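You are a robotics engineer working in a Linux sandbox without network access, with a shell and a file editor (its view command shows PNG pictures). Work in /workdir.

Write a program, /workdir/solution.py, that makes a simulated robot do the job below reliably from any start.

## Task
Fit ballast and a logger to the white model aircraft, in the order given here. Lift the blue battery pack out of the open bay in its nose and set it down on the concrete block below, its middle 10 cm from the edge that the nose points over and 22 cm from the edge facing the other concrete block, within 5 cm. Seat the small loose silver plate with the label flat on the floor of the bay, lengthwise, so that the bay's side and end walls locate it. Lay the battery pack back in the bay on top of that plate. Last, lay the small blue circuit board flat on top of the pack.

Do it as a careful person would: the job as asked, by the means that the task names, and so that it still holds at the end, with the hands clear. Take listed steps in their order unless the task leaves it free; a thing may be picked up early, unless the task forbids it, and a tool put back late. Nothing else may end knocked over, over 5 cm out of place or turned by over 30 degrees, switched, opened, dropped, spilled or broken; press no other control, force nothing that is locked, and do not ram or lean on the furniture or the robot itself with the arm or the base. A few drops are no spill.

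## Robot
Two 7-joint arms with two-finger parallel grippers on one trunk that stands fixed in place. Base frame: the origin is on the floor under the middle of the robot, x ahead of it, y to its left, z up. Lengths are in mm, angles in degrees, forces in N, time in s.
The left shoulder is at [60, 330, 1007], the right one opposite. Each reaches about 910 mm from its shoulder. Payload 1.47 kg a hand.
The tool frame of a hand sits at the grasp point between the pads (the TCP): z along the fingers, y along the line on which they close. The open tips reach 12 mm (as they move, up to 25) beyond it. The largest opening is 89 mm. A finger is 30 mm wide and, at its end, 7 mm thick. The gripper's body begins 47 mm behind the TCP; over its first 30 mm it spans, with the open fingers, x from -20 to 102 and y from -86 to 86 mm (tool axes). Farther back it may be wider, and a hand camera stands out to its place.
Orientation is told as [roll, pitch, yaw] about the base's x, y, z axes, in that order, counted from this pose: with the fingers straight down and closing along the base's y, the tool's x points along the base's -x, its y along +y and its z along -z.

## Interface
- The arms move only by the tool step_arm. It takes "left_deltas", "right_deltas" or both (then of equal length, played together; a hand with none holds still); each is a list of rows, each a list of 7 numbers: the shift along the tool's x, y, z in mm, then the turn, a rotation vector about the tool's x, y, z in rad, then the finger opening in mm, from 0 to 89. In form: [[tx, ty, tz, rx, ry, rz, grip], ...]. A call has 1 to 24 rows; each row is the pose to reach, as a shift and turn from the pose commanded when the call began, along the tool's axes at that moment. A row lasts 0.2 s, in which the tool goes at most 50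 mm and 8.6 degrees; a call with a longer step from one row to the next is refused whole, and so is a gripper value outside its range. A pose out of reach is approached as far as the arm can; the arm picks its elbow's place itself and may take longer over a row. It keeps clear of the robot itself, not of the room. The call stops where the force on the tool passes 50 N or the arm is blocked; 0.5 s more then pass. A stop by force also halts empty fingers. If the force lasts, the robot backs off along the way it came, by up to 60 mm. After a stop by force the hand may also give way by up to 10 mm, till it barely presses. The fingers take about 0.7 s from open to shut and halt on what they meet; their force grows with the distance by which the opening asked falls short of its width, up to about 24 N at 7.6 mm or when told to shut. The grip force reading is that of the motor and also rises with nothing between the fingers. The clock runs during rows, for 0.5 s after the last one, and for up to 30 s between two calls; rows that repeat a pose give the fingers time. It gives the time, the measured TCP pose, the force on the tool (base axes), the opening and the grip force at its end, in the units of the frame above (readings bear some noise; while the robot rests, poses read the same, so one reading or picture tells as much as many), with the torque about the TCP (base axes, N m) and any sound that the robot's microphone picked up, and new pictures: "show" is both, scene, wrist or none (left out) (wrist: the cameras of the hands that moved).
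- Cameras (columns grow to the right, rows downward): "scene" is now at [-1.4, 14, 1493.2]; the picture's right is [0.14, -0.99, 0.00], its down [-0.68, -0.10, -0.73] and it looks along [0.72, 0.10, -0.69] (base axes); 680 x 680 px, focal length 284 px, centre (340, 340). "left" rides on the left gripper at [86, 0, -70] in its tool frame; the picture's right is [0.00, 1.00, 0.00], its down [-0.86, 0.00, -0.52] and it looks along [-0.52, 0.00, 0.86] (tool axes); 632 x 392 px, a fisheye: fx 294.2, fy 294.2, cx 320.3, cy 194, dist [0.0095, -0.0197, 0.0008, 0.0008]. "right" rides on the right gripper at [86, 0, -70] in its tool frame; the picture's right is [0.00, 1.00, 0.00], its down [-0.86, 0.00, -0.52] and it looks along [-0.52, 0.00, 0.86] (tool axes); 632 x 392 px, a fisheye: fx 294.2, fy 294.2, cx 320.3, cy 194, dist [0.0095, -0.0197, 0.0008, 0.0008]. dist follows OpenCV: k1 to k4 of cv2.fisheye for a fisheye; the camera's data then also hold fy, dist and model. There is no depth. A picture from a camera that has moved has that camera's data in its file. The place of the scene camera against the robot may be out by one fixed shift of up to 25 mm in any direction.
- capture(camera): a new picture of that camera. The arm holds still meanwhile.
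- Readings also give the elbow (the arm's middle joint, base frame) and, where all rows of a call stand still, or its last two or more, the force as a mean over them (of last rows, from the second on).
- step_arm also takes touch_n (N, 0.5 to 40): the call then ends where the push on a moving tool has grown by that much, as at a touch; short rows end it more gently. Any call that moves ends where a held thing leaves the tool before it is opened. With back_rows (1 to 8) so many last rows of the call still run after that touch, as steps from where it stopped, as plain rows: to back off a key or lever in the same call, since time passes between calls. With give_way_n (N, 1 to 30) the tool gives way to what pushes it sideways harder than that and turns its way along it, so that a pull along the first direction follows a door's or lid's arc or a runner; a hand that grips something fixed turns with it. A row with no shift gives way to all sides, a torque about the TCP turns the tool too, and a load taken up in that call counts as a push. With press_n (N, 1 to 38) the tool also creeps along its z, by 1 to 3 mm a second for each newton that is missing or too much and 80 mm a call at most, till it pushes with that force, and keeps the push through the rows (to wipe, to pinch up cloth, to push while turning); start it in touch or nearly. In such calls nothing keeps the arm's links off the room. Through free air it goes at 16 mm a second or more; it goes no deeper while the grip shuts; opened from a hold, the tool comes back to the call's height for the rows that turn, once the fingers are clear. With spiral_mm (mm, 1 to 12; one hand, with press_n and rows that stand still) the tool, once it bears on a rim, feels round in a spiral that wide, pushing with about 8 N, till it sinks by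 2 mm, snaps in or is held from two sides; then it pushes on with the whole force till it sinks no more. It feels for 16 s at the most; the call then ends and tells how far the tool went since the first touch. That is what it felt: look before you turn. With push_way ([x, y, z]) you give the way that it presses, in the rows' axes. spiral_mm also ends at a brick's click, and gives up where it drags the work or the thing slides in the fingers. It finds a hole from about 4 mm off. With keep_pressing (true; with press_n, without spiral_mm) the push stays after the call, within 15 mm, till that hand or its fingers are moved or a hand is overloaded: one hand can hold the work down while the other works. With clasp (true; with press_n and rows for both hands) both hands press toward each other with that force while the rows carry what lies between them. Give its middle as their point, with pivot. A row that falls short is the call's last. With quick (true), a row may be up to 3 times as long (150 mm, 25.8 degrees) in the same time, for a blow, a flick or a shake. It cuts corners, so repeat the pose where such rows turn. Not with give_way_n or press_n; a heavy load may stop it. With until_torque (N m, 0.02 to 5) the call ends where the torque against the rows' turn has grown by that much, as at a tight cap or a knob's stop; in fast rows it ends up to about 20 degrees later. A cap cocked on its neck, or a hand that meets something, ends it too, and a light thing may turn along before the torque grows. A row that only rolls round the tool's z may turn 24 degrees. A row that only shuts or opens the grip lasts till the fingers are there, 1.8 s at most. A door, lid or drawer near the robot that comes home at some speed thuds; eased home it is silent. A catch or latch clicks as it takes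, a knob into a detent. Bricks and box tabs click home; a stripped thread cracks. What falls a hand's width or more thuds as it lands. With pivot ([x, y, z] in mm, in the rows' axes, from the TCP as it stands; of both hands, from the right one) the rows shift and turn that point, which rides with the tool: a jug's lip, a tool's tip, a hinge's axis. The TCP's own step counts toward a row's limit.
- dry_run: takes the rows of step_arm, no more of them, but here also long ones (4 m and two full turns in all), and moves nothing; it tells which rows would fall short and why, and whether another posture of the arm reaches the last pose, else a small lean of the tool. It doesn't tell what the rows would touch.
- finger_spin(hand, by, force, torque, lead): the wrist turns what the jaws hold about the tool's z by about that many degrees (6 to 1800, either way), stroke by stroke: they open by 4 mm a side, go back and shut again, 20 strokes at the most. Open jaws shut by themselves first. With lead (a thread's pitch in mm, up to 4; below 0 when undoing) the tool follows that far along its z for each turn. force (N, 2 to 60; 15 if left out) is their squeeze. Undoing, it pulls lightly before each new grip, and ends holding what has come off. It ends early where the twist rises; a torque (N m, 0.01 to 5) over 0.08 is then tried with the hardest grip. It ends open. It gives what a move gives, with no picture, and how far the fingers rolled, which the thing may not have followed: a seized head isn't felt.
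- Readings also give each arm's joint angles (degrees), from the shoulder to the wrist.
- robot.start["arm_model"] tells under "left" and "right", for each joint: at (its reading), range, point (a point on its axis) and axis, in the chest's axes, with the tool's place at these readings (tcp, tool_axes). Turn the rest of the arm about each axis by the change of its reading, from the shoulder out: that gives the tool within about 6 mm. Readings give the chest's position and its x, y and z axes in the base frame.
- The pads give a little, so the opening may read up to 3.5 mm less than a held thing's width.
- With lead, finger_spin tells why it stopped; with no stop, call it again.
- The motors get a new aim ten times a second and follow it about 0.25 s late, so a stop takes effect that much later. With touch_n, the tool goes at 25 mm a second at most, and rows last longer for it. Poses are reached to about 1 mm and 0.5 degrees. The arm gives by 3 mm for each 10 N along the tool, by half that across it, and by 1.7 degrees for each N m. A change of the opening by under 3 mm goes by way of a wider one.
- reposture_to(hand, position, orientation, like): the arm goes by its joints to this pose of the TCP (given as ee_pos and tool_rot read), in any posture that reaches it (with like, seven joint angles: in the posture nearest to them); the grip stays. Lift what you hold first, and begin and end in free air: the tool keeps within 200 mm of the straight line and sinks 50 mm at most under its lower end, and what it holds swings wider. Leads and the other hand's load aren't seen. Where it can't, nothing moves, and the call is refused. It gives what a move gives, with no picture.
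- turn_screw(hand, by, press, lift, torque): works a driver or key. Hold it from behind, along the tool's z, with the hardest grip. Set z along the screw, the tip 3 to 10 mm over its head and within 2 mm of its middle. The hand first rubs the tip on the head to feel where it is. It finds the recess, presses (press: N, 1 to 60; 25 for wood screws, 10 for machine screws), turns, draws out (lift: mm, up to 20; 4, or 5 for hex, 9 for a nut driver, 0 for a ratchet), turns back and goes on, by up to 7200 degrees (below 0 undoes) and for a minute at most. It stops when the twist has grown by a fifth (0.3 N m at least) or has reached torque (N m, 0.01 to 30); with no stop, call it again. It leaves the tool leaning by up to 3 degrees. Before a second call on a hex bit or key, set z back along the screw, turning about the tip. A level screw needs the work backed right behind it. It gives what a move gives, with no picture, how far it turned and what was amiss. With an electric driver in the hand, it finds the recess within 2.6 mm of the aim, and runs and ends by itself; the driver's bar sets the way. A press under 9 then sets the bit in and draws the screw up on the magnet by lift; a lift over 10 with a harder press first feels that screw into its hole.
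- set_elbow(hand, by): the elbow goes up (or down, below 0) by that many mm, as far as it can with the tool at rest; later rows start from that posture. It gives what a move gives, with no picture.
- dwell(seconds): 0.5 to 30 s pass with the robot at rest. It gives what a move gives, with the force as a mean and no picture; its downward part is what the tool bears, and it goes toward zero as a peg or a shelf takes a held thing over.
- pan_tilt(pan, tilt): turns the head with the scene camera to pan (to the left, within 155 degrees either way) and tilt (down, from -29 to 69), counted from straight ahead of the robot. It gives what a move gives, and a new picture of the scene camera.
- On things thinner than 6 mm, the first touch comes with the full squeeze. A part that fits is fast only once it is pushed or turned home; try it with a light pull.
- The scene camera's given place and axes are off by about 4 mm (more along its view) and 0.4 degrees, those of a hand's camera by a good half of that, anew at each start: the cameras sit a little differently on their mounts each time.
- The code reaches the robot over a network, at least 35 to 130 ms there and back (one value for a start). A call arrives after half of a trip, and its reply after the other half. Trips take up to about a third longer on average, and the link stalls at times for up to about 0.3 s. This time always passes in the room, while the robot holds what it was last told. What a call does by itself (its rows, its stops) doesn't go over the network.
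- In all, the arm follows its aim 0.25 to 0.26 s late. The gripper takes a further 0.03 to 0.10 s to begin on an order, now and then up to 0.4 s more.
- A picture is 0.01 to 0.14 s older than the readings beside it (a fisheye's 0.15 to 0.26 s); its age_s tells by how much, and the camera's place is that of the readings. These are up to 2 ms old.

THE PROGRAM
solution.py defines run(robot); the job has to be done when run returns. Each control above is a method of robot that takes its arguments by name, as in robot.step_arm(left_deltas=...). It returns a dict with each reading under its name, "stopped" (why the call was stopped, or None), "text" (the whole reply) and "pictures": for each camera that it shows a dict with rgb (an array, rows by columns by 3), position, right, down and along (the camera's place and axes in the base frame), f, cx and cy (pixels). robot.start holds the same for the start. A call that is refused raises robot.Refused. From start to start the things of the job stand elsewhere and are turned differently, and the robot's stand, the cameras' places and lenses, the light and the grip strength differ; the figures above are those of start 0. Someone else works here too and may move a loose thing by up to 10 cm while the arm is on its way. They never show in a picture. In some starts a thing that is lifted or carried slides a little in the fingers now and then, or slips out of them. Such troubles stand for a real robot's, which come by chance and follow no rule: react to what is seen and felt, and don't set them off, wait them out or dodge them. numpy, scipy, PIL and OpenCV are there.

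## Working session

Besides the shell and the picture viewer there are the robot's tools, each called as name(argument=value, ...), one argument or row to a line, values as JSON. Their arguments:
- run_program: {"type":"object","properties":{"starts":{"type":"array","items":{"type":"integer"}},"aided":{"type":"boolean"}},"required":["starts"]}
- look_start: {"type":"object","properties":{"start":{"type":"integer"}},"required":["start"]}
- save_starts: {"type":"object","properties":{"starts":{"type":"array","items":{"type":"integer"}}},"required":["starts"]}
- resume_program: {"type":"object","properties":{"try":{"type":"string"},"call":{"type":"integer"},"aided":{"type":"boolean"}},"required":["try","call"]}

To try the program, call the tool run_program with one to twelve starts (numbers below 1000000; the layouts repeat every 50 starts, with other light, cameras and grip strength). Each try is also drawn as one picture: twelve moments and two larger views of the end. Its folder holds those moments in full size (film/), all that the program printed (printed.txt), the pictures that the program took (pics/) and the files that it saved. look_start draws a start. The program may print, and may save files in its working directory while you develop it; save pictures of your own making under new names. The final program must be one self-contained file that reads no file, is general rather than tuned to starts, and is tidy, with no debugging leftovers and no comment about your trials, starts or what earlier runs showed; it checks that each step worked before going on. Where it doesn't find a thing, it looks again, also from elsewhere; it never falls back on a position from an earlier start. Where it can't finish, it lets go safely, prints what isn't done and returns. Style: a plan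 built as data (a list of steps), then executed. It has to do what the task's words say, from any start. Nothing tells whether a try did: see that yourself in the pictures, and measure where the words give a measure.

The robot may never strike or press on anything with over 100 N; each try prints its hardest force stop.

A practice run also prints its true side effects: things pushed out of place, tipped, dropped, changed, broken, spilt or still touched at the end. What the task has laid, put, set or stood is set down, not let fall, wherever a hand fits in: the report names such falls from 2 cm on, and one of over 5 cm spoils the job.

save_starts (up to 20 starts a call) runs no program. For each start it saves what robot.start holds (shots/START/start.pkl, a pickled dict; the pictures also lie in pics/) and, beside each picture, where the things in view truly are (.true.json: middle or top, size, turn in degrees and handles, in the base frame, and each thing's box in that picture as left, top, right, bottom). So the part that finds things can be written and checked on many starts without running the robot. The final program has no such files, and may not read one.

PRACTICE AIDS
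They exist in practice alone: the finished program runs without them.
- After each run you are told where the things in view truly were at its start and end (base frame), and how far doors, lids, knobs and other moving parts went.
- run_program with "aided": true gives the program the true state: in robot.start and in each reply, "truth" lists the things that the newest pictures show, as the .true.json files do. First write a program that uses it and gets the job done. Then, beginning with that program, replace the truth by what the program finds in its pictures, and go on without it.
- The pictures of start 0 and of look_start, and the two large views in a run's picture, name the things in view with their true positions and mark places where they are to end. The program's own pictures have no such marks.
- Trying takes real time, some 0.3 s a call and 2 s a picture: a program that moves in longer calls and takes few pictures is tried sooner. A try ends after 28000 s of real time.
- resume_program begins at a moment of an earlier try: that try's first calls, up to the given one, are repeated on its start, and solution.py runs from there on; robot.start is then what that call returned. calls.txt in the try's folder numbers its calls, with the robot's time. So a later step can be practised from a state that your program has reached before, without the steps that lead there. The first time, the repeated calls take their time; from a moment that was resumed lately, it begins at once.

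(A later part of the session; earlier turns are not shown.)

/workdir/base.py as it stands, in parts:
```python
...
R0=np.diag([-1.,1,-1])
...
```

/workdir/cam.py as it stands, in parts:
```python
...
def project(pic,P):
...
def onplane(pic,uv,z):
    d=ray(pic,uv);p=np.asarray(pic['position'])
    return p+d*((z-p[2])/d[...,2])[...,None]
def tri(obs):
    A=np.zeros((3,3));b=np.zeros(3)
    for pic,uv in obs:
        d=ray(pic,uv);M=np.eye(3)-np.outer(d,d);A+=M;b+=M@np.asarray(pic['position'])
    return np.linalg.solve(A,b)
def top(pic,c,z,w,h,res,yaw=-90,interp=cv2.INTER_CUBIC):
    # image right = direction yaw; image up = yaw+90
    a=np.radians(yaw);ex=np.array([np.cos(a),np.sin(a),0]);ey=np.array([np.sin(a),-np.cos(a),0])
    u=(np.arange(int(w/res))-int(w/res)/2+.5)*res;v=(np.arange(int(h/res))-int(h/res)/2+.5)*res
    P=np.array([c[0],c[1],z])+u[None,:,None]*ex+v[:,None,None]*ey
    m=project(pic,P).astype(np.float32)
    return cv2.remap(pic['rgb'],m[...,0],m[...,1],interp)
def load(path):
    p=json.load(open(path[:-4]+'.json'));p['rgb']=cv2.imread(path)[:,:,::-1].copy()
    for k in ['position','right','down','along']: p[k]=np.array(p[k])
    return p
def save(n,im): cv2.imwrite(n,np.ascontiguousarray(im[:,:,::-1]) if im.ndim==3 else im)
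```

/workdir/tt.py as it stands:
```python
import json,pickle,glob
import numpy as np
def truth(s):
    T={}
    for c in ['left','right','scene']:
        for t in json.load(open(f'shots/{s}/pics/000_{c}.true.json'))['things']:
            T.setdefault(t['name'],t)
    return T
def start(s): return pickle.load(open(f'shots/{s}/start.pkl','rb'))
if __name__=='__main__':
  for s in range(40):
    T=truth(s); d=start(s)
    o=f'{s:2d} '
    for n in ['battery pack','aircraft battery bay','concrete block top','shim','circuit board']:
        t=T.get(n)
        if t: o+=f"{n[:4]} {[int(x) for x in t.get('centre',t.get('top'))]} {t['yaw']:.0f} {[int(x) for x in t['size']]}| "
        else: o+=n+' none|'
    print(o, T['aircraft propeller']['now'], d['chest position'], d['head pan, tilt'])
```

```bash
cd /workdir; head -c 4500 runs/003_start0/printed.txt; ls runs/003_start0 runs/003_start0/*/; cat runs/003_start0/calls.txt | head -5 | cut -c1-200
```

```text
 left t 3.1 cmd [ 560.   96. 1150.] pos [560.8, 96.8, 1148.7] [0.2, 0.1, -33.7] F [-1.4, 0.8, -0.4] T [0.01, -0.01, -0.02] w 88.7 0.1 q [164.9, -51.5, -78.3, 55.8, -61.1, 118.9, -161.4] e [285.6, 339.0, 1199.4] None
time: 3.1
left_ee_pos: [560.8, 96.8, 1148.7]
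left_tool_rot: [0.2, 0.1, -33.7]
left_contact_force: [-1.4, 0.8, -0.4]
left_ft_torque: [0.01, -0.01, -0.02]
left_grip_width: 88.7
left_grip_force: 0.1
left_joint angles: [164.9, -51.5, -78.3, 55.8, -61.1, 118.9, -161.4]
left_elbow: [285.6, 339.0, 1199.4]
right_ee_pos: [357.7, -159.3, 1209.7]
right_tool_rot: [0.0, 0.0, 0.0]
right_contact_force: [0.5, 0.5, 1.1]
right_ft_torque: [-0.01, -0.02, -0.02]
right_grip_width: 88.7
right_grip_force: 0.1
right_joint angles: [68.5, -22.7, -26.6, 95.5, -10.3, 104.8, -138.9]
right_elbow: [58.9, -406.2, 1295.1]
left joints allow a turn about the tool's z of: [10.0, -350.0]
chest position: [0.1, 0.0, 1007.1]
chest axes: [[1.0, -0.0001, 0.0], [0.0001, 1.0, 0.0], [0.0, 0.0, 1.0]]
head pan, tilt: [8.0, 43.4]
dict_keys(['stopped', 'text', 'time', 'left_ee_pos', 'left_tool_rot', 'left_contact_force', 'left_ft_torque', 'left_grip_width', 'left_grip_force', 'left_joint angles', 'left_elbow', 'right_ee_pos', 'right_tool_rot', 'right_contact_force', 'right_ft_torque', 'right_grip_width', 'right_grip_force', 'right_joint angles', 'right_elbow', "left joints allow a turn about the tool's z of", 'chest position', 'chest axes', 'head pan, tilt', 'truth', 'pictures'])
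 left t 4.1 cmd [ 593.   74. 1100.] pos [593.6, 74.8, 1102.5] [-0.1, 0.2, -34.2] F [0.2, -0.7, 0.5] T [0.01, -0.02, -0.03] w 88.7 0.0 q [170.0, -55.8, -83.2, 53.1, -64.4, 114.7, -163.3] e [303.8, 319.7, 1181.3] None
 left t 5.2 cmd [ 593.   74. 1050.] pos [593.9, 74.9, 1051.1] [0.0, 0.1, -34.2] F [0.4, 0.8, 0.5] T [0.02, 0.0, 0.0] w 88.7 0.1 q [162.4, -60.0, -81.9, 66.6, -64.4, 108.2, -158.9] e [315.1, 358.1, 1161.6] None
 left t 8.4 cmd [ 593.   74. 1070.] pos [592.8, 73.7, 1070.9] [0.1, 0.0, 56.2] F [-0.5, 0.9, 0.3] T [-0.02, 0.01, 0.02] w 88.7 0.0 q [163.9, -53.0, -90.1, 63.3, -56.0, 105.7, -71.8] e [299.0, 343.0, 1185.4] None
 left t 11.6 cmd [ 593.   74. 1070.] pos [593.6, 73.7, 1069.5] [-0.1, -0.1, 146.1] F [0.1, -1.1, 0.9] T [-0.01, -0.01, -0.01] w 88.7 0.1 q [164.7, -46.0, -101.4, 64.2, -45.8, 100.2, 14.5] e [286.7, 336.2, 1203.8] None
{'stopped': None, 'text': 'left hand would fall short: row 1, 2 (row 1: joint 1 at its end (1 is at the shoulder); short by 42.0 mm and 0.0 degrees; no clear posture reaches the last pose from here)', 'left hand would fall short': 'row 1, 2 (row 1: joint 1 at its end (1 is at the shoulder); short by 42.0 mm and 0.0 degrees; no clear posture reaches the last pose from here)', 'truth': [{'name': 'battery pack', 'centre': [593.0, 74.0, 1005.0], 'size': [30.0, 70.0, 22.0], 'yaw': -124.0, 'tilt': 0, 'foot_top_z': [994.0, 1016.0]}, {'name': 'concrete block top', 'top': [537.0, -14.0, 550.0], 'size': [200.0, 120.0], 'yaw': -135.0}, {'name': 'shim', 'centre': [490.0, -46.0, 552.0], 'size': [60.0, 30.0, 4.0], 'yaw': 46.0, 'tilt': 0, 'foot_top_z': [550.0, 554.0]}, {'name': 'aircraft battery bay', 'top': [593.0, 74.0, 994.0], 'size': [35.0, 77.0], 'yaw': -124.0}, {'name': 'circuit board', 'centre': [513.0, -104.0, 554.0], 'size': [60.0, 40.0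, 9.0], 'yaw': -141.0, 'tilt': 0, 'foot_top_z': [550.0, 559.0]}, {'name': 'aircraft propeller', 'centre': [474.0, 163.0, 976.0], 'moves': 'turns', 'axis': [-0.83, 0.56, -0.03], 'pivot': [499.0, 146.0, 977.0], 'now': -0.0, 'shut_open': [0.0, 360.0]}, {'name': 'model aircraft', 'centre': [852.0, -105.0, 984.0], 'moves': 'slides', 'axis': [0.0, 0.0, 1.0], 'now': -0.0, 'shut_open': [-6.0, 6.0]}, {'name': 'right wing', 'centre': [563.0, -396.0, 979.0], 'moves': 'turns', 'axis': [-0.83, 0.56, -0.03], 'pivot': [771.0, -106.0, 990.0], 'now': 0.0, 'shut_open': [-5.0, 5.0]}], 'pictures': {}}
 left t 12.7 cmd [ 593.   74. 1120.] pos [593.1, 73.7, 1118.5] [0.0, 0.0, 146.0] F [-0.8, 0.0, -0.1] T [0.01, 0.06, -0.03] w 88.7 0.1 q [173.7, -45.4, -104.0, 49.4, -46.9, 109.0, 10.8] e [279.8, 305.4, 1206.0] None
 left t 15.8 cmd [ 400.  200. 1200.] pos [400.0, 200.6, 1200.2] [-0.4, 0.0, 60.2] F [-0.1, 0.2, 0.0] T [0.03, 0.04, 0.0] w 88.7 0.0 q [123.1, -51.5, -46.8, 90.9, -42.3, 121.4, -55.8] e [206.1, 480.2, 1219.6] None
 right t 17.5 cmd [ 400. -120. 1100.] pos [399.7, -120.4, 1098.7] [0.1, 0.1, 30.1] F [-0.5, 0.2, -0.5] T [0.02, 0.01, -0.01] w 88.7 0.1 q [73.5, -18.9, -34.4, 110.6, -10.5, 85.3, -168.6] e [73.8, -390.4, 1299.8] Noneruns/003_start0:
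calls.txt
film
film.png
pics
printed.txt
solution.py

runs/003_start0/film/:
00_0s.png
01_3s.png
02_3s.png
03_8s.png
04_12s.png
05_18s.png
06_18s.png
07_19s.png
08_23s.png
09_24s.png
10_24s.png
11_29s.png

runs/003_start0/pics/:
000_left.json
000_left.png
000_right.json
000_right.png
000_scene.json
000_scene.png
001_left.json
001_left.png
001_scene.json
001_scene.png
002_left.json
002_left.png
003_left.json
003_left.png
004_left.json
004_left.png
004_scene.json
004_scene.png
005_left.json
005_left.png
005_scene.json
005_scene.png
007_left.json
007_left.png
009_right.json
009_right.png
011_right.json
011_right.png
011_scene.json
011_scene.png
012_right.json
012_right.png
013_right.json
013_right.png
014_right.json
014_right.png
014_scene.json
014_scene.png
015_right.json
015_right.png
015_scene.json
015_scene.png
016_right.json
016_right.png
017_right.json
017_right.png
1 3.1 s step_arm
2 4.1 s step_arm
3 5.2 s step_arm
4 8.4 s step_arm
5 11.6 s step_arm
```

View /workdir/runs/003_start0/film.png

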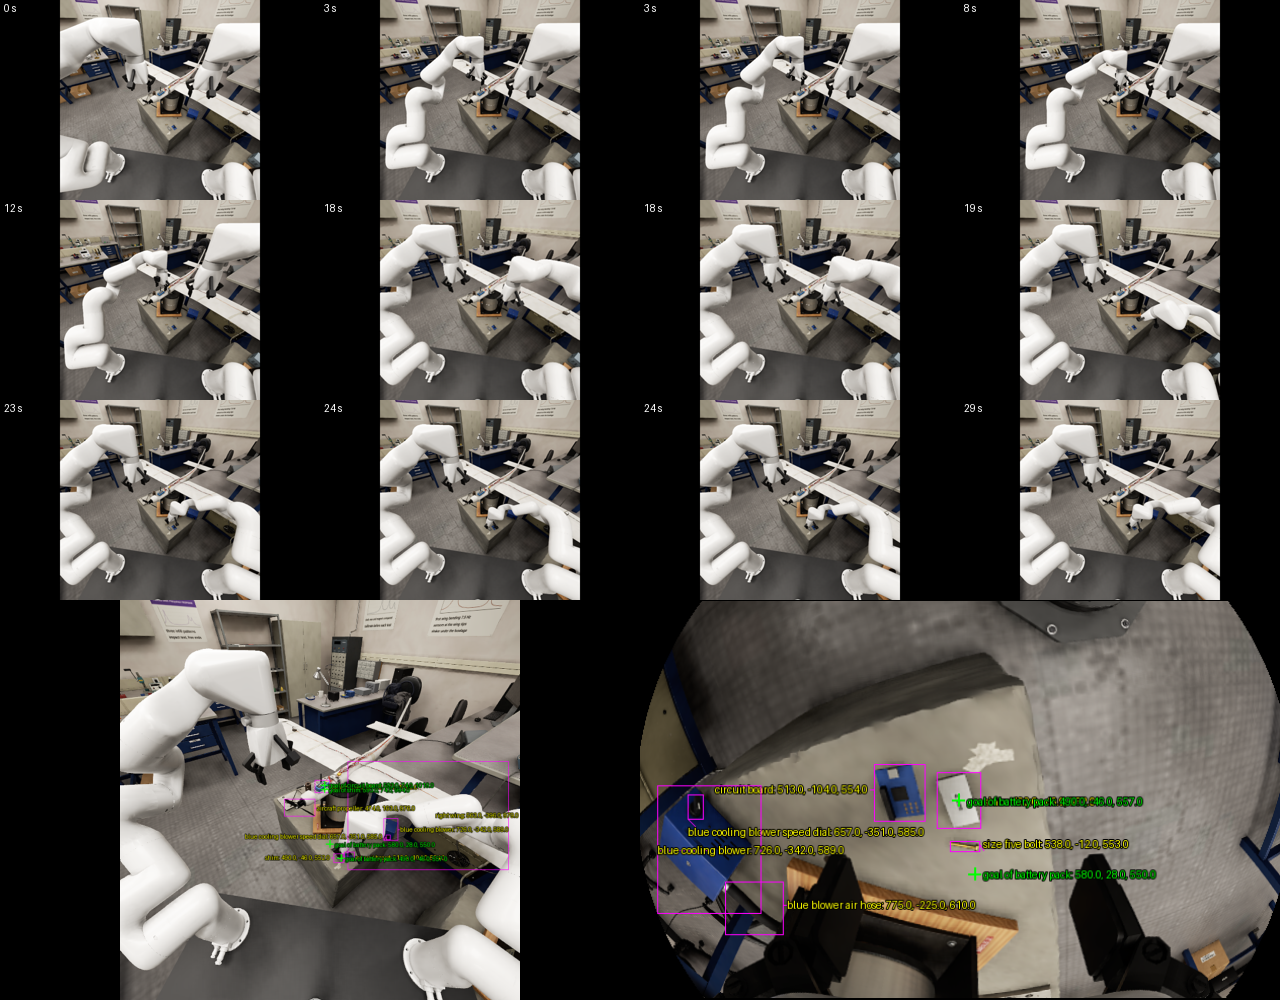

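```bash
cd /workdir; cat > mont.py <<'E'
import sys,cv2,numpy as np,glob
# usage: mont.py out cols scale files...
out,cols,sc=sys.argv[1],int(sys.argv[2]),float(sys.argv[3])
fs=sys.argv[4:]
crop=None
if ',' in fs[0]: crop=[int(x) for x in fs.pop(0).split(',')]
ims=[]
for f in fs:
    im=cv2.imread(f)
    if crop: im=im[crop[1]:crop[3],crop[0]:crop[2]]
    im=cv2.resize(im,None,fx=sc,fy=sc,interpolation=cv2.INTER_CUBIC if sc>1 else cv2.INTER_AREA)
    cv2.putText(im,f.split('/')[-1][:-4],(3,14),0,.5,(0,255,255));ims.append(im)
h=max(i.shape[0] for i in ims);w=max(i.shape[1] for i in ims)
rows=(len(ims)+cols-1)//cols
M=np.zeros((rows*h,cols*w,3),np.uint8)
for i,im in enumerate(ims): M[i//cols*h:i//cols*h+im.shape[0],i%cols*w:i%cols*w+im.shape[1]]=im
cv2.imwrite(out,M)
E
cd runs/003_start0/pics; python3 /workdir/mont.py /workdir/v/a.png 2 1.8 110,40,530,340 002_left.png 003_left.png 004_left.png 005_left.png;  python3 /workdir/mont.py /workdir/v/b.png 2 1.2 009_right.png 011_right.png 012_right.png 014_right.png 015_right.png 016_right.png
```

```text
(no output)
```

View /workdir/v/a.png

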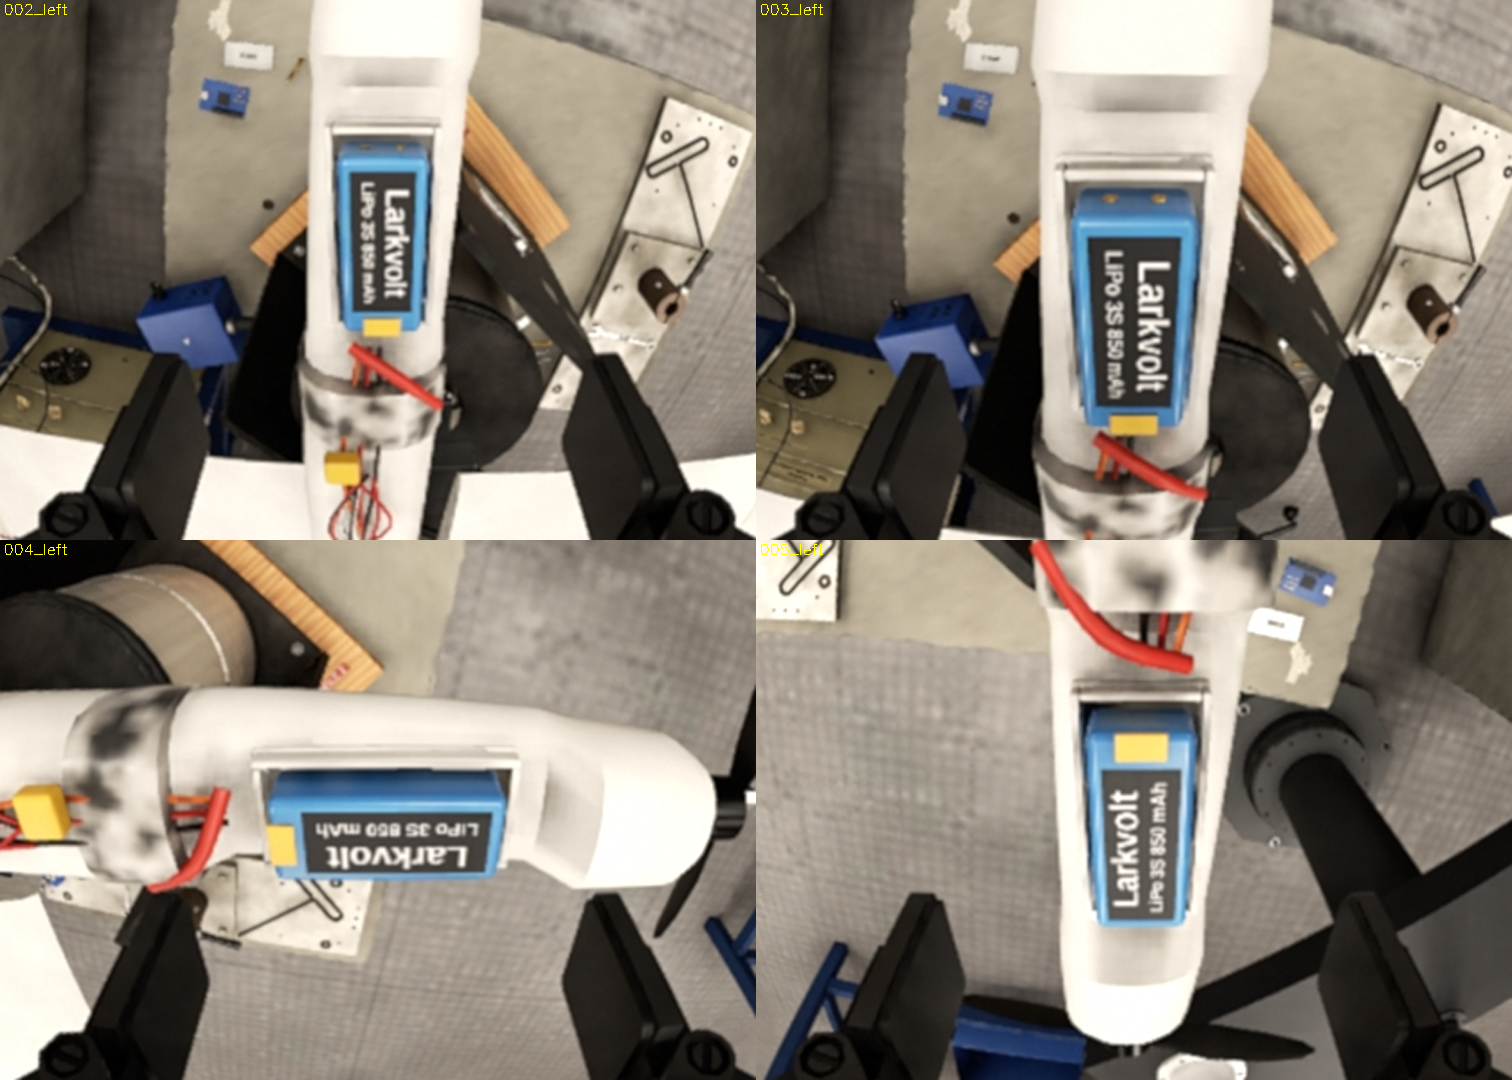

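View /workdir/v/b.png

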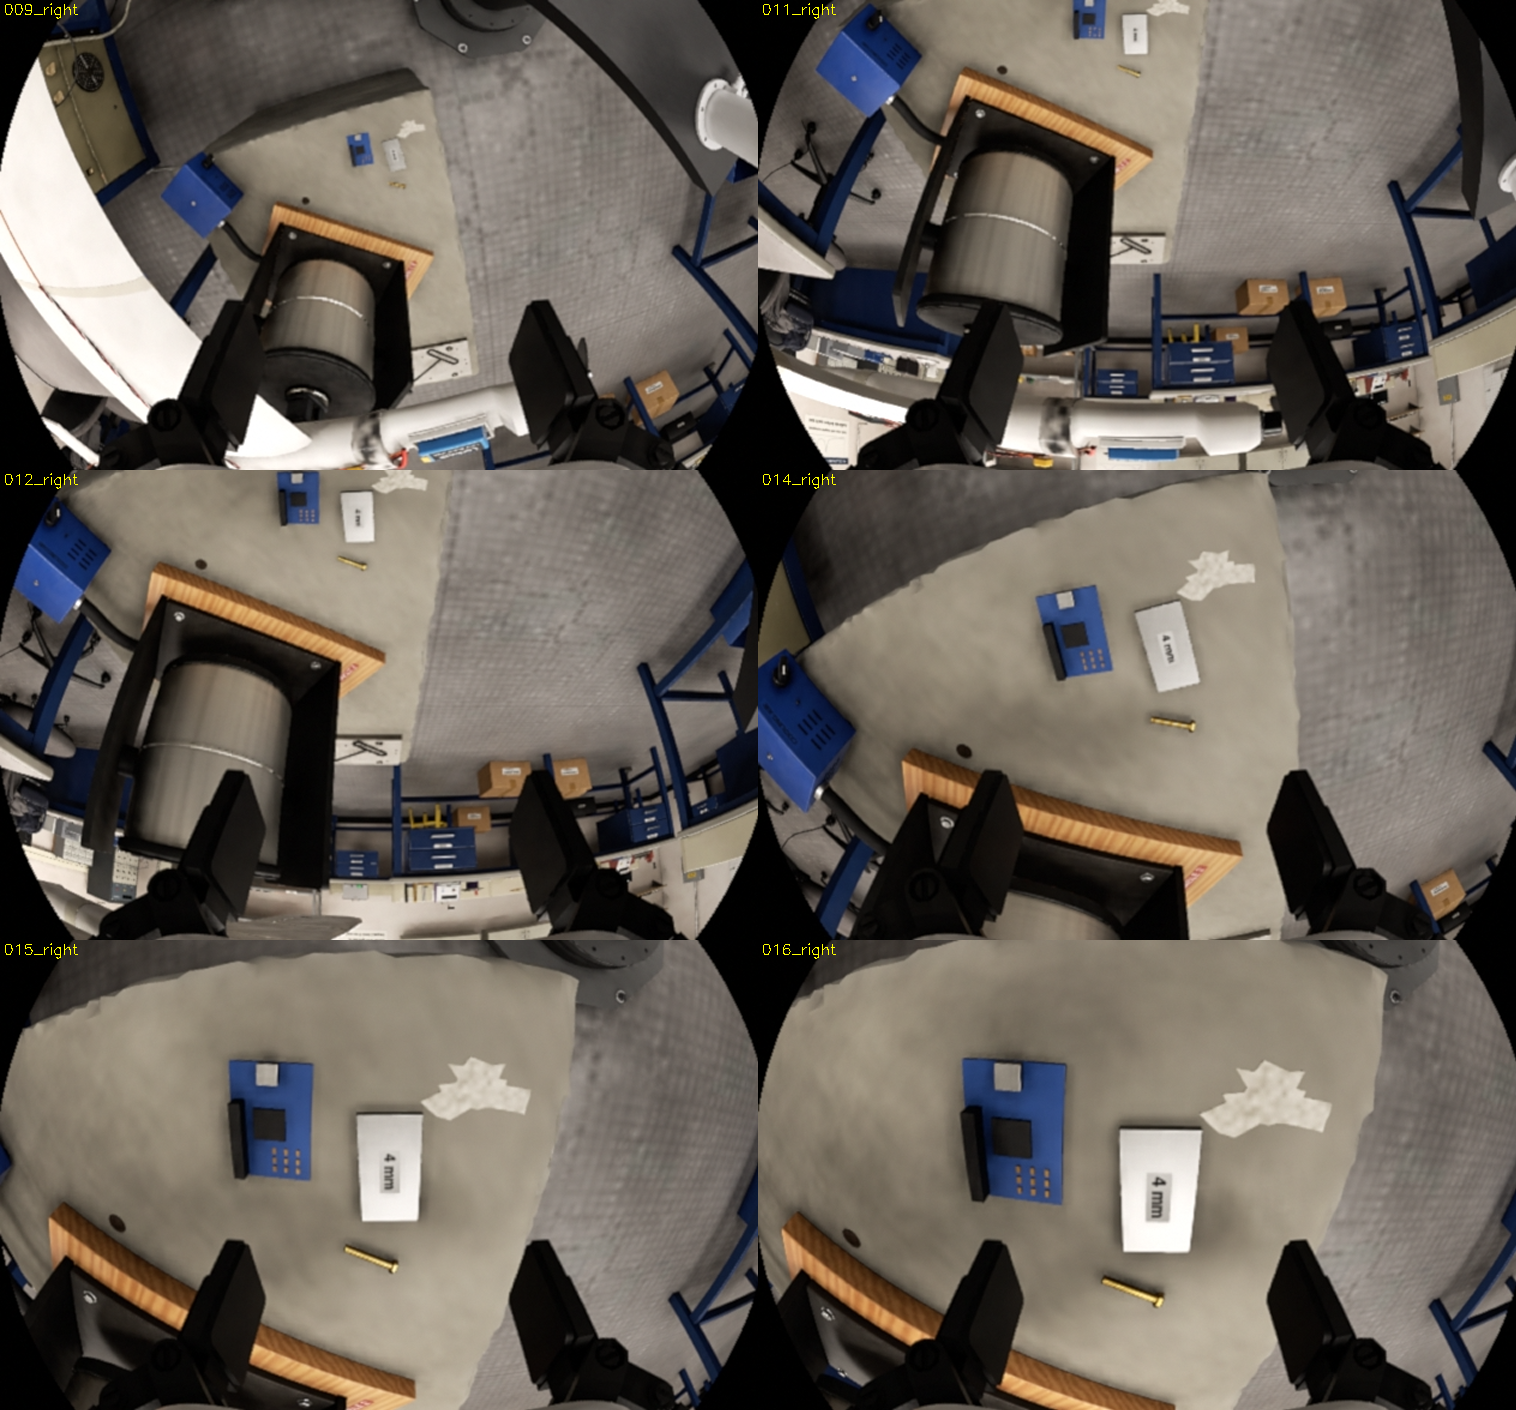

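```bash
cd /workdir; python3 -c "
from tt import *
from cam import *
np.set_printoptions(precision=1,suppress=True)
d=start(0)['pictures']
l=lambda x,y:(d['left'],(120+x/3.3-.35,30+y/3.3-.35))
s=lambda x,y:(d['scene'],(230+x/3.5-.35,230+y/3.5-.35))
B=np.array([592.6,74,0])
for n,o in dict(tip1=[l(440,465),s(352,477)],tip2=[l(845,645),s(177,380)],spinner=[l(683,543),s(237,430)],corner=[l(390,133),s(495,866)],wood1=[l(633,460),s(343,580)],wood2=[l(267,522),s(643,574)],brk=[l(573,508),s(392,548)],brktop=[l(603,945),s(390,232)],yellow=[l(432,882),s(425,272)]).items():
    print(n,tri(o),tri(o)-B)
P={i:load(f'runs/003_start0/pics/00{i}_left.png') for i in [2,3,4,5]}
def m(i,x,y):
    x=x%756;y=y%540
    return (P[i],(110+x/1.8-.22,40+y/1.8-.22))
a=np.radians(-34);A=np.array([[np.cos(a),np.sin(a),0],[-np.sin(a),np.cos(a),0],[0,0,1]])
for n,o in dict(nose_r=[m(3,1057,164),m(4,521,757),m(2,327,123)],tail_r=[m(4,252,758),m(5,1211,691)],red=[m(4,222,792),m(5,1188,664),m(3,1100,440)],cowl=[m(3,1060,73),m(4,603,760)]).items():
    print(n,A@(tri(o)-B))
ims=[[top(P[i],B,z,110,70,.2,-34) for z in [1000,1003,1016]] for i in [2,3,4,5]]
save('v/a.png',np.vstack([np.hstack(r) for r in ims]))
"

```

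```text
tip1 [ 402.6   92.9 1024.7] [-190.    18.9 1024.7]
tip2 [ 461.4  221.1 1037.3] [-131.2  147.1 1037.3]
spinner [ 420.2  168.3 1039.6] [-172.4   94.3 1039.6]
corner [347.9 -31.7 598.6] [-244.7 -105.7  598.6]
wood1 [580.1 140.1 661.5] [-12.5  66.1 661.5]
wood2 [ 648.9 -165.1  632.9] [  56.3 -239.1  632.9]
brk [611.3  95.8 679.3] [ 18.7  21.8 679.3]
brktop [802.4 123.4 923.3] [209.8  49.4 923.3]
yellow [ 584.1   67.9 1045.4] [  -8.5   -6.1 1045.4]
nose_r [-41.9 -18.5 994.9]
tail_r [ 40.4 -20.6 994.7]
red [  50.   -12.1 1001.8]
cowl [-67.8 -18.7 997.4]
```

View /workdir/v/a.png

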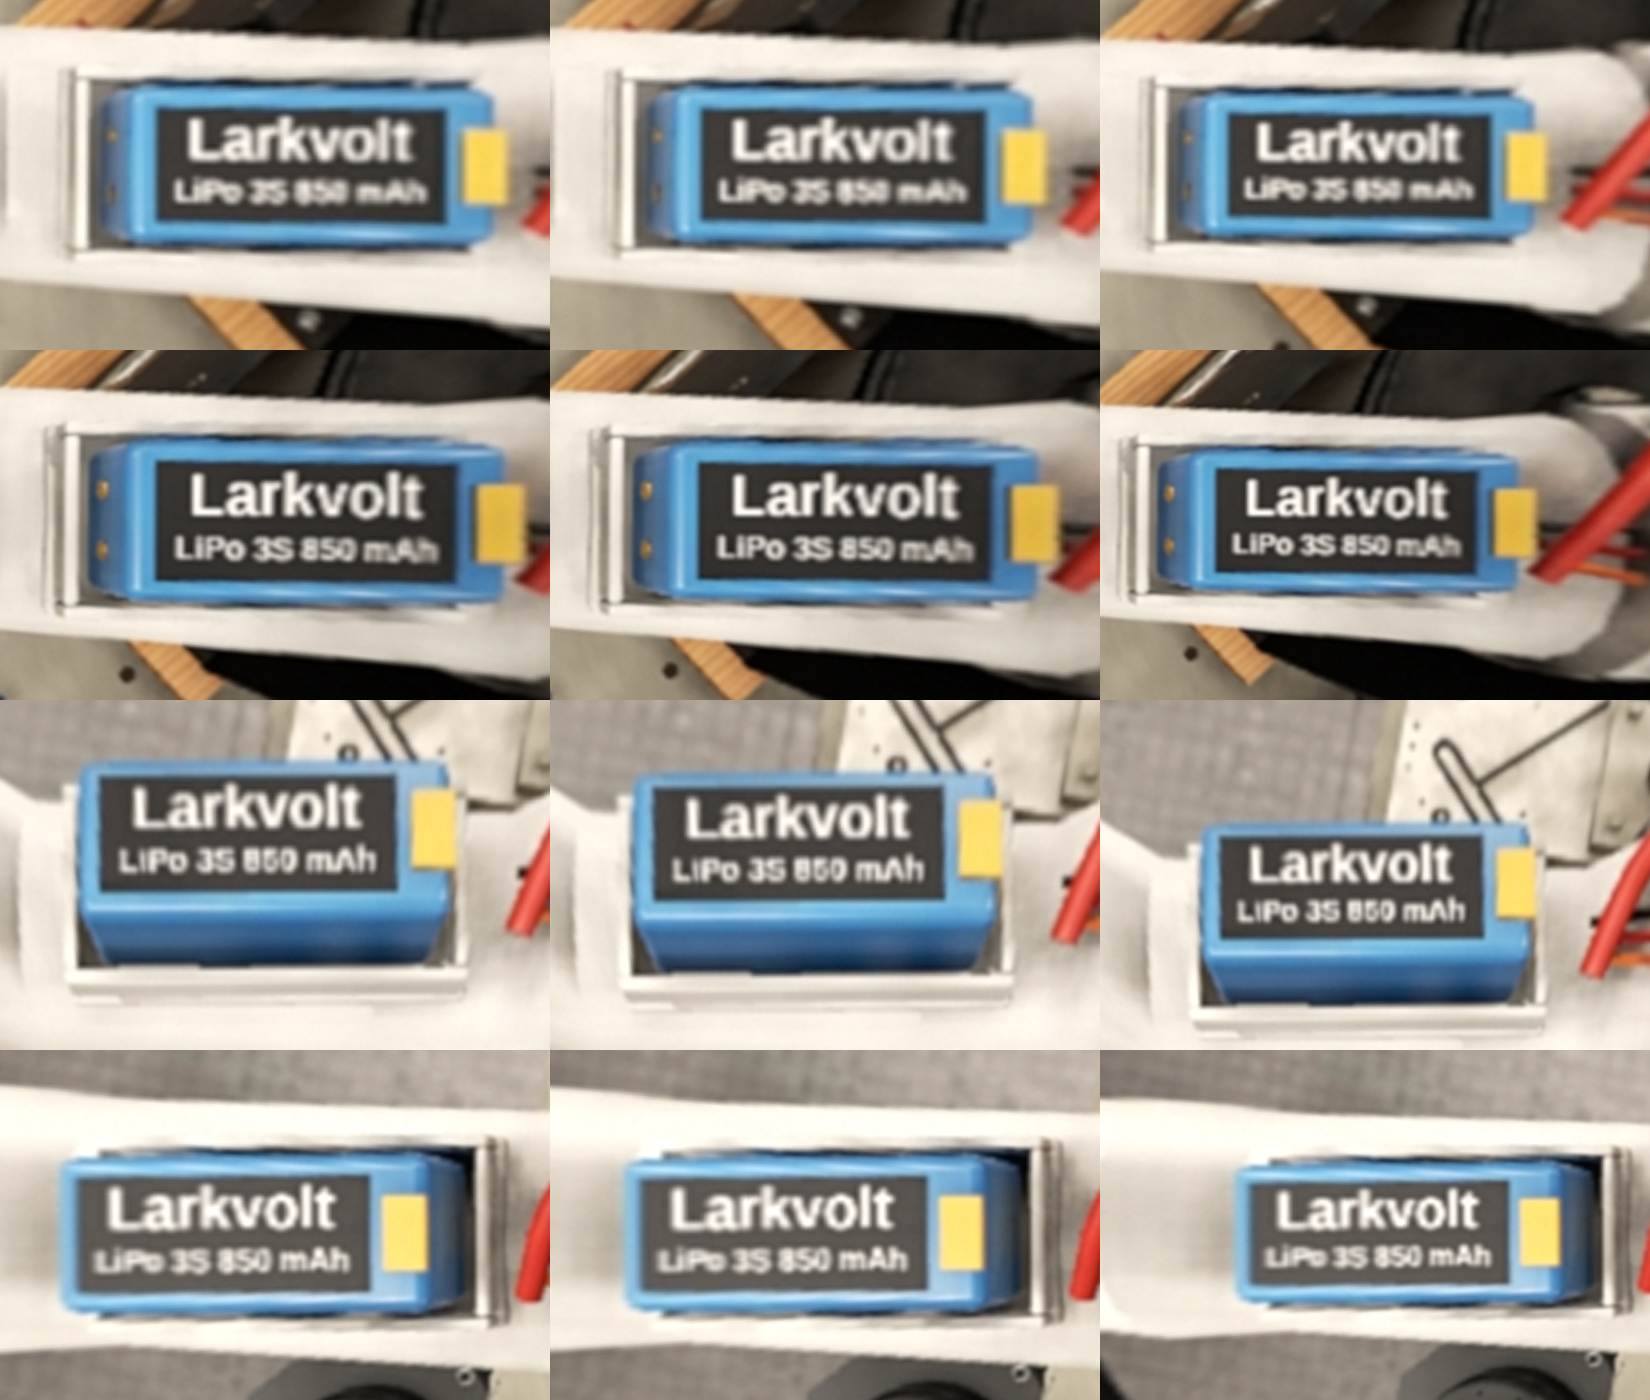

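```bash
cd /workdir; cat > t1.py <<'E'
from tt import *
from cam import *
from base import *
from scipy.optimize import least_squares
from scipy.ndimage import map_coordinates,gaussian_filter1d
np.set_printoptions(precision=2,suppress=True)
poses={1:([560.8, 96.8, 1148.7],[0.2, 0.1, -33.7]),2:([593.6, 74.8, 1102.5],[-0.1, 0.2, -34.2]),3:([593.9, 74.9, 1051.1],[0.0, 0.1, -34.2]),4:([592.8, 73.7, 1070.9],[0.1, 0.0, 56.2]),5:([593.6, 73.7, 1069.5],[-0.1, -0.1, 146.1]),7:([593.1, 73.7, 1118.5],[0.0, 0.0, 146.0])}
P={i:load(f'runs/003_start0/pics/00{i}_left.png') for i in poses}
def edge(pic,a,b,n,w=5):
    t=np.linspace(.1,.9,15);s=np.arange(-w,w,.1)
    X=a+(b-a)*t[:,None,None]+n*s[None,:,None]
    uv=project(pic,X);g=map_coordinates(pic['rgb'][...,2].astype(float)-pic['rgb'][...,0],[uv[...,1],uv[...,0]],order=3)
    g=gaussian_filter1d(g,3,axis=1,order=1);k=g.argmax(1)
    return uv[np.arange(len(t)),k]
a=np.radians(-34);ex=np.array([np.cos(a),np.sin(a),0]);ey=np.array([-np.sin(a),np.cos(a),0]);c=np.array([592.6,74,1016])-3*ex
O=[]
for i,(p,r) in poses.items():
    R=Rot.from_euler('xyz',r,degrees=True).as_matrix()@R0
    print(i,R.T@(P[i]['position']-p),R.T@P[i]['along']*100,R.T@P[i]['right']*100,end=' ')
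    o=[]
    for k,(n,m,hl,hw) in enumerate([(ex,ey,25,11),(-ex,ey,25,11),(ey,ex,11,25),(-ey,ex,11,25)]):
        uv=edge(P[i],c+n*hl-m*hw,c+n*hl+m*hw,n);O.append((i,k,uv,R));o.append(np.median((onplane(P[i],uv,1016)-c)@n))
    print(np.array([o[0]+o[1],o[2]+o[3],(o[0]-o[1])/2,(o[2]-o[3])/2]))
def res(x):
    r=[]
    a=np.radians(x[3]);ex=np.array([np.cos(a),np.sin(a),0]);ey=np.array([-np.sin(a),np.cos(a),0])
    for i,k,uv,R in O:
        q=dict(P[i]);q['position']=q['position']+R@x[6:9];D=Rot.from_rotvec(R@np.radians(x[9:12])).as_matrix()
        for n in ['right','down','along']:q[n]=D@q[n]
        X=onplane(q,uv,x[2]);r.append((X-x[:3])@[ex,-ex,ey,-ey][k]-x[4+k//2]/2)
    return np.r_[np.concatenate(r),x[6:9]*.02,x[9:12]*.2]
s=least_squares(res,[*c,-34,50,22,0,0,0,0,0,0],loss='soft_l1',f_scale=.2);print(s.x,np.median(abs(s.fun)))
E
python3 t1.py; python3 mont.py v/a.png 2 1.3 shots/6/pics/000_left.png shots/6/pics/000_right.png runs/003_start0/pics/001_left.png runs/003_start0/pics/007_left.png
```

```text
1 [ 85.43  -0.16 -69.85] [-51.71  -0.22  85.59] [ -0.13 100.01   0.18] [52.3  20.71  2.24  1.76]
2 [ 85.31  -0.02 -69.9 ] [-51.64  -0.13  85.63] [ -0.07 100.     0.11] [52.4  20.5  -0.21  1.84]
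3 [ 85.1   -0.2  -69.85] [-51.63  -0.18  85.64] [ -0.07 100.     0.18] [52.2  20.7  -2.81  0.66]
4 [ 85.9  -0.1 -69.5] [-51.63   0.02  85.64] [  0.05 100.    -0.01] [52.61 20.6  -1.69 -2.49]
5 [ 86.     0.2  -69.95] [-51.75   0.13  85.56] [ -0.01 100.    -0.16] [51.31 20.7   3.75 -1.85]
7 [ 85.84   0.12 -69.5 ] [-51.78   0.07  85.55] [ -0.12 100.    -0.15] [53.71 22.4   0.04 -2.21]
[590.25  75.25 902.41 -34.05  51.81  20.92  -6.63   0.27 108.69   0.86
   2.31  -0.16] 0.22110546487789584
```

View /workdir/v/a.png

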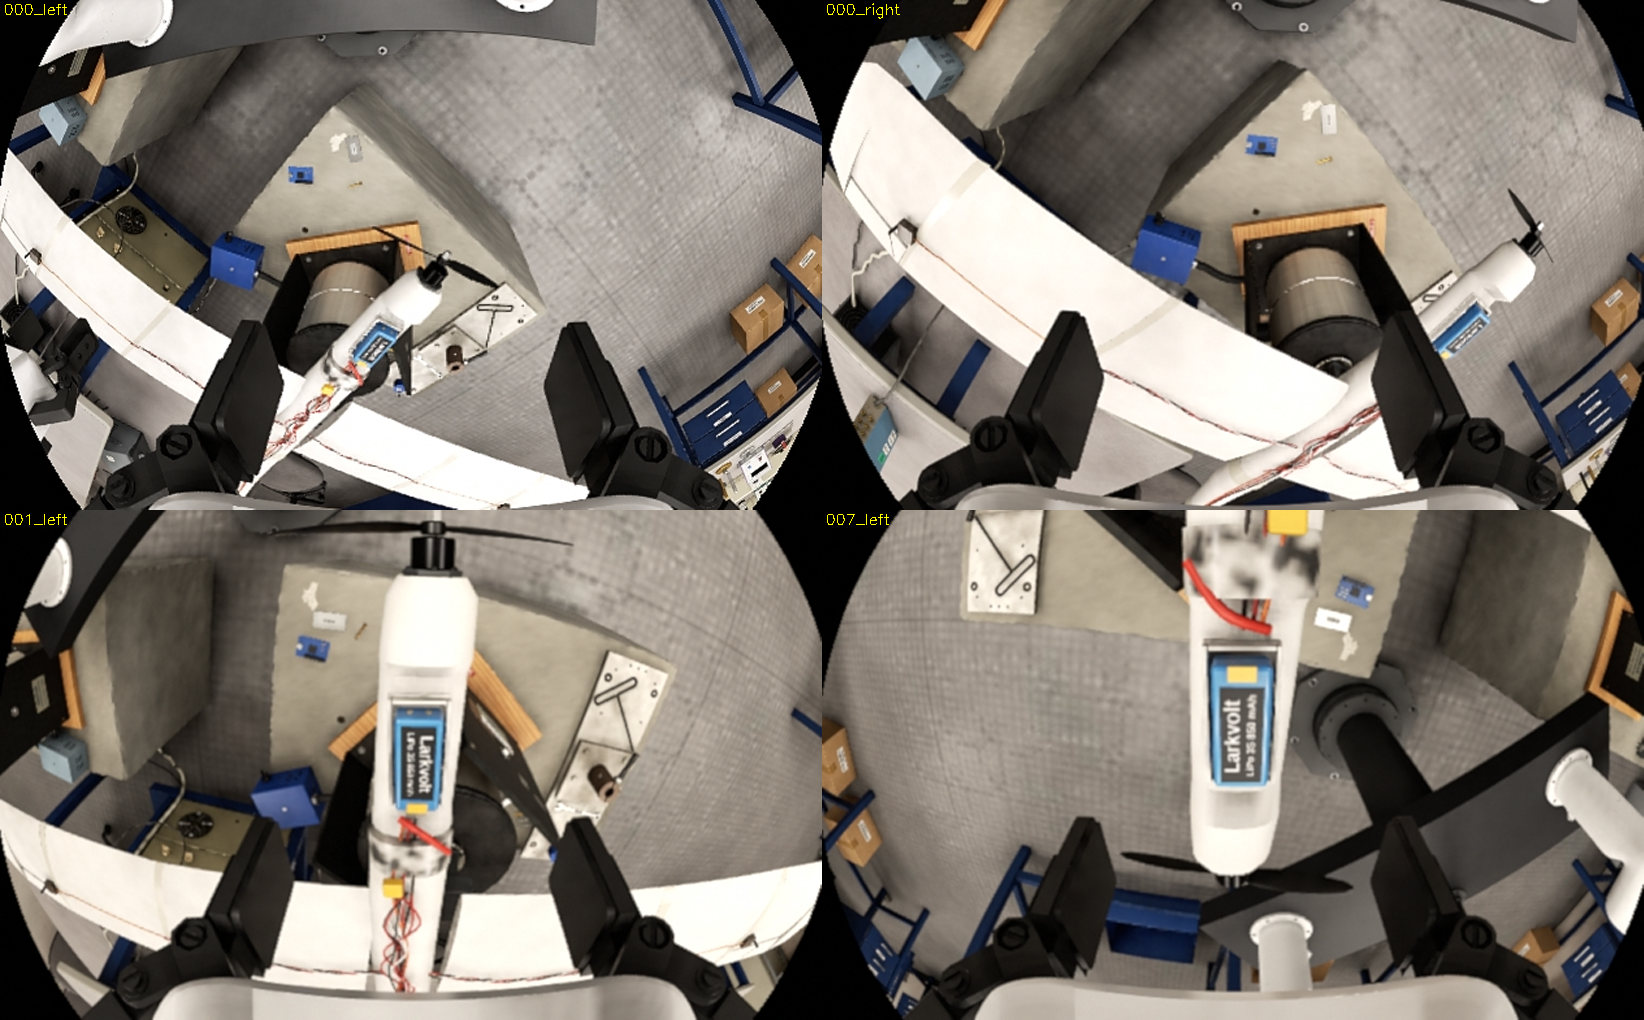

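```bash
cd /workdir; cat > t2.py <<'E'
from tt import *
from cam import *
np.set_printoptions(precision=1,suppress=True)
P={i:load(f'runs/003_start0/pics/{i:03d}_right.png') for i in [9,11,12,14,15,16]}
def m(i,x,y): return (P[i],((x%758)/1.2,(y%470)/1.2))
B=np.array([592.6,74,0])
a=np.radians(-34);A=np.array([[np.cos(a),np.sin(a),0],[-np.sin(a),np.cos(a),0],[0,0,1]])
for n,o in dict(wood1=[m(9,433,255),m(11,1152,155),m(12,384,660),m(14,1242,855)],wood2=[m(9,273,209),m(11,961,74),m(12,153,571),m(14,903,761)],
  brk1=[m(9,404,262),m(11,1114,158),m(12,338,663),m(14,1181,869)],brk2=[m(9,284,225),m(11,969,97),m(12,168,597),m(14,933,797)],
  top1=[m(9,413,385),m(11,1108,336),m(12,332,885)],top2=[m(11,893,310),m(12,84,840)],bolt=[m(14,1194,727),m(15,396,1268),m(16,1162,1301)],bolt2=[m(14,1151,719),m(15,346,1250),m(16,1103,1280)]).items():
    print(n,tri(o),tri(o)-B,A@(tri(o)-B))
d=start(6)['pictures'];B6=np.array([557.2,109.4,0])
L={i:load(f'runs/003_start0/pics/{i:03d}_left.png') for i in [1,7]}
for k in d: d[k]['position']=d[k]['position']-B6
for k in L: L[k]['position']=L[k]['position']-B
def m(p,x,y): return (p,((x%822)/1.3,(y%510)/1.3))
for n,o in dict(tipR=[m(d['left'],375,228),m(d['right'],1509,190),m(L[7],1352,887)],tipL=[m(d['left'],498,286),m(L[1],573,545),m(L[7],1122,856)],root=[m(d['right'],1347,383),m(L[1],367,884)],tape=[m(d['left'],246,350),m(d['right'],1180,312)]).items():
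    print(n,tri(o),A@tri(o))
for uv in [(1347,383),(1180,312),(985,170),(880,65)]: print(A@onplane(d['right'],m(0,*uv)[1],985))
for s in range(10):
    d=start(s);print(d['pictures']['left']['position']-d['left_ee_pos'],np.array(d['arm_model']['left']['tcp'])+d['chest position']-d['left_ee_pos'])
E
python3 t2.py; python3 mont.py v/a.png 3 0.9 runs/003_start0/pics/0{04,14,15}_scene.png
```

```text
wood1 [628.8 129.4 574.3] [ 36.2  55.4 574.3] [ -1.   66.2 574.3]
wood2 [ 699.4 -198.   561.1] [ 106.8 -272.   561.1] [ 240.6 -165.8  561.1]
brk1 [671.9  84.  579.6] [ 79.3  10.  579.6] [ 60.2  52.7 579.6]
brk2 [ 725.8 -164.3  564.2] [ 133.2 -238.3  564.2] [ 243.7 -123.   564.2]
top1 [678.4  92.9 871.5] [ 85.8  18.9 871.5] [ 60.6  63.7 871.5]
top2 [ 797.7 -169.8  874.7] [ 205.1 -243.8  874.7] [306.4 -87.4 874.7]
bolt [537.6  12.9 548.1] [-55.  -61.1 548.1] [-11.4 -81.4 548.1]
bolt2 [550.1 -18.3 545.6] [-42.5 -92.3 545.6] [  16.4 -100.3  545.6]
tipR [-173.1    8.3  994.2] [-148.2  -90.   994.2]
tipL [-62.  166.3 959.8] [-144.4  103.2  959.8]
root [ 101.4 -121.7  983.3] [152.1 -44.2 983.3]
tape [ 216.  -357.9  766.8] [ 379.2 -175.9  766.8]
[152.6 -44.6 985. ]
[ 163.3 -281.3  985. ]
[ 128.4 -529.4  985. ]
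[  88.5 -723.7  985. ]
[-85.5  -0.2  69.8] [0.1 0.  0.2]
[-86.   -0.2  69.6] [ 0.4 -0.  -0.1]
[-85.9  -0.1  69.4] [-0.1 -0.2 -0.2]
[-85.9  -0.6  69.5] [ 0.1  0.  -0.1]
[-86.2   0.   69.5] [-0.1  0.2 -0.2]
[-86.2   0.2  69.7] [0.  0.1 0.1]
[-86.2   0.4  69.5] [-0.1  0.  -0.3]
[-85.2  -0.2  69.5] [ 0.1  0.  -0.2]
[-86.4  -0.4  69.9] [-0.2 -0.2  0.3]
[-85.5   0.6  69.9] [0.2 0.  0.1]
```

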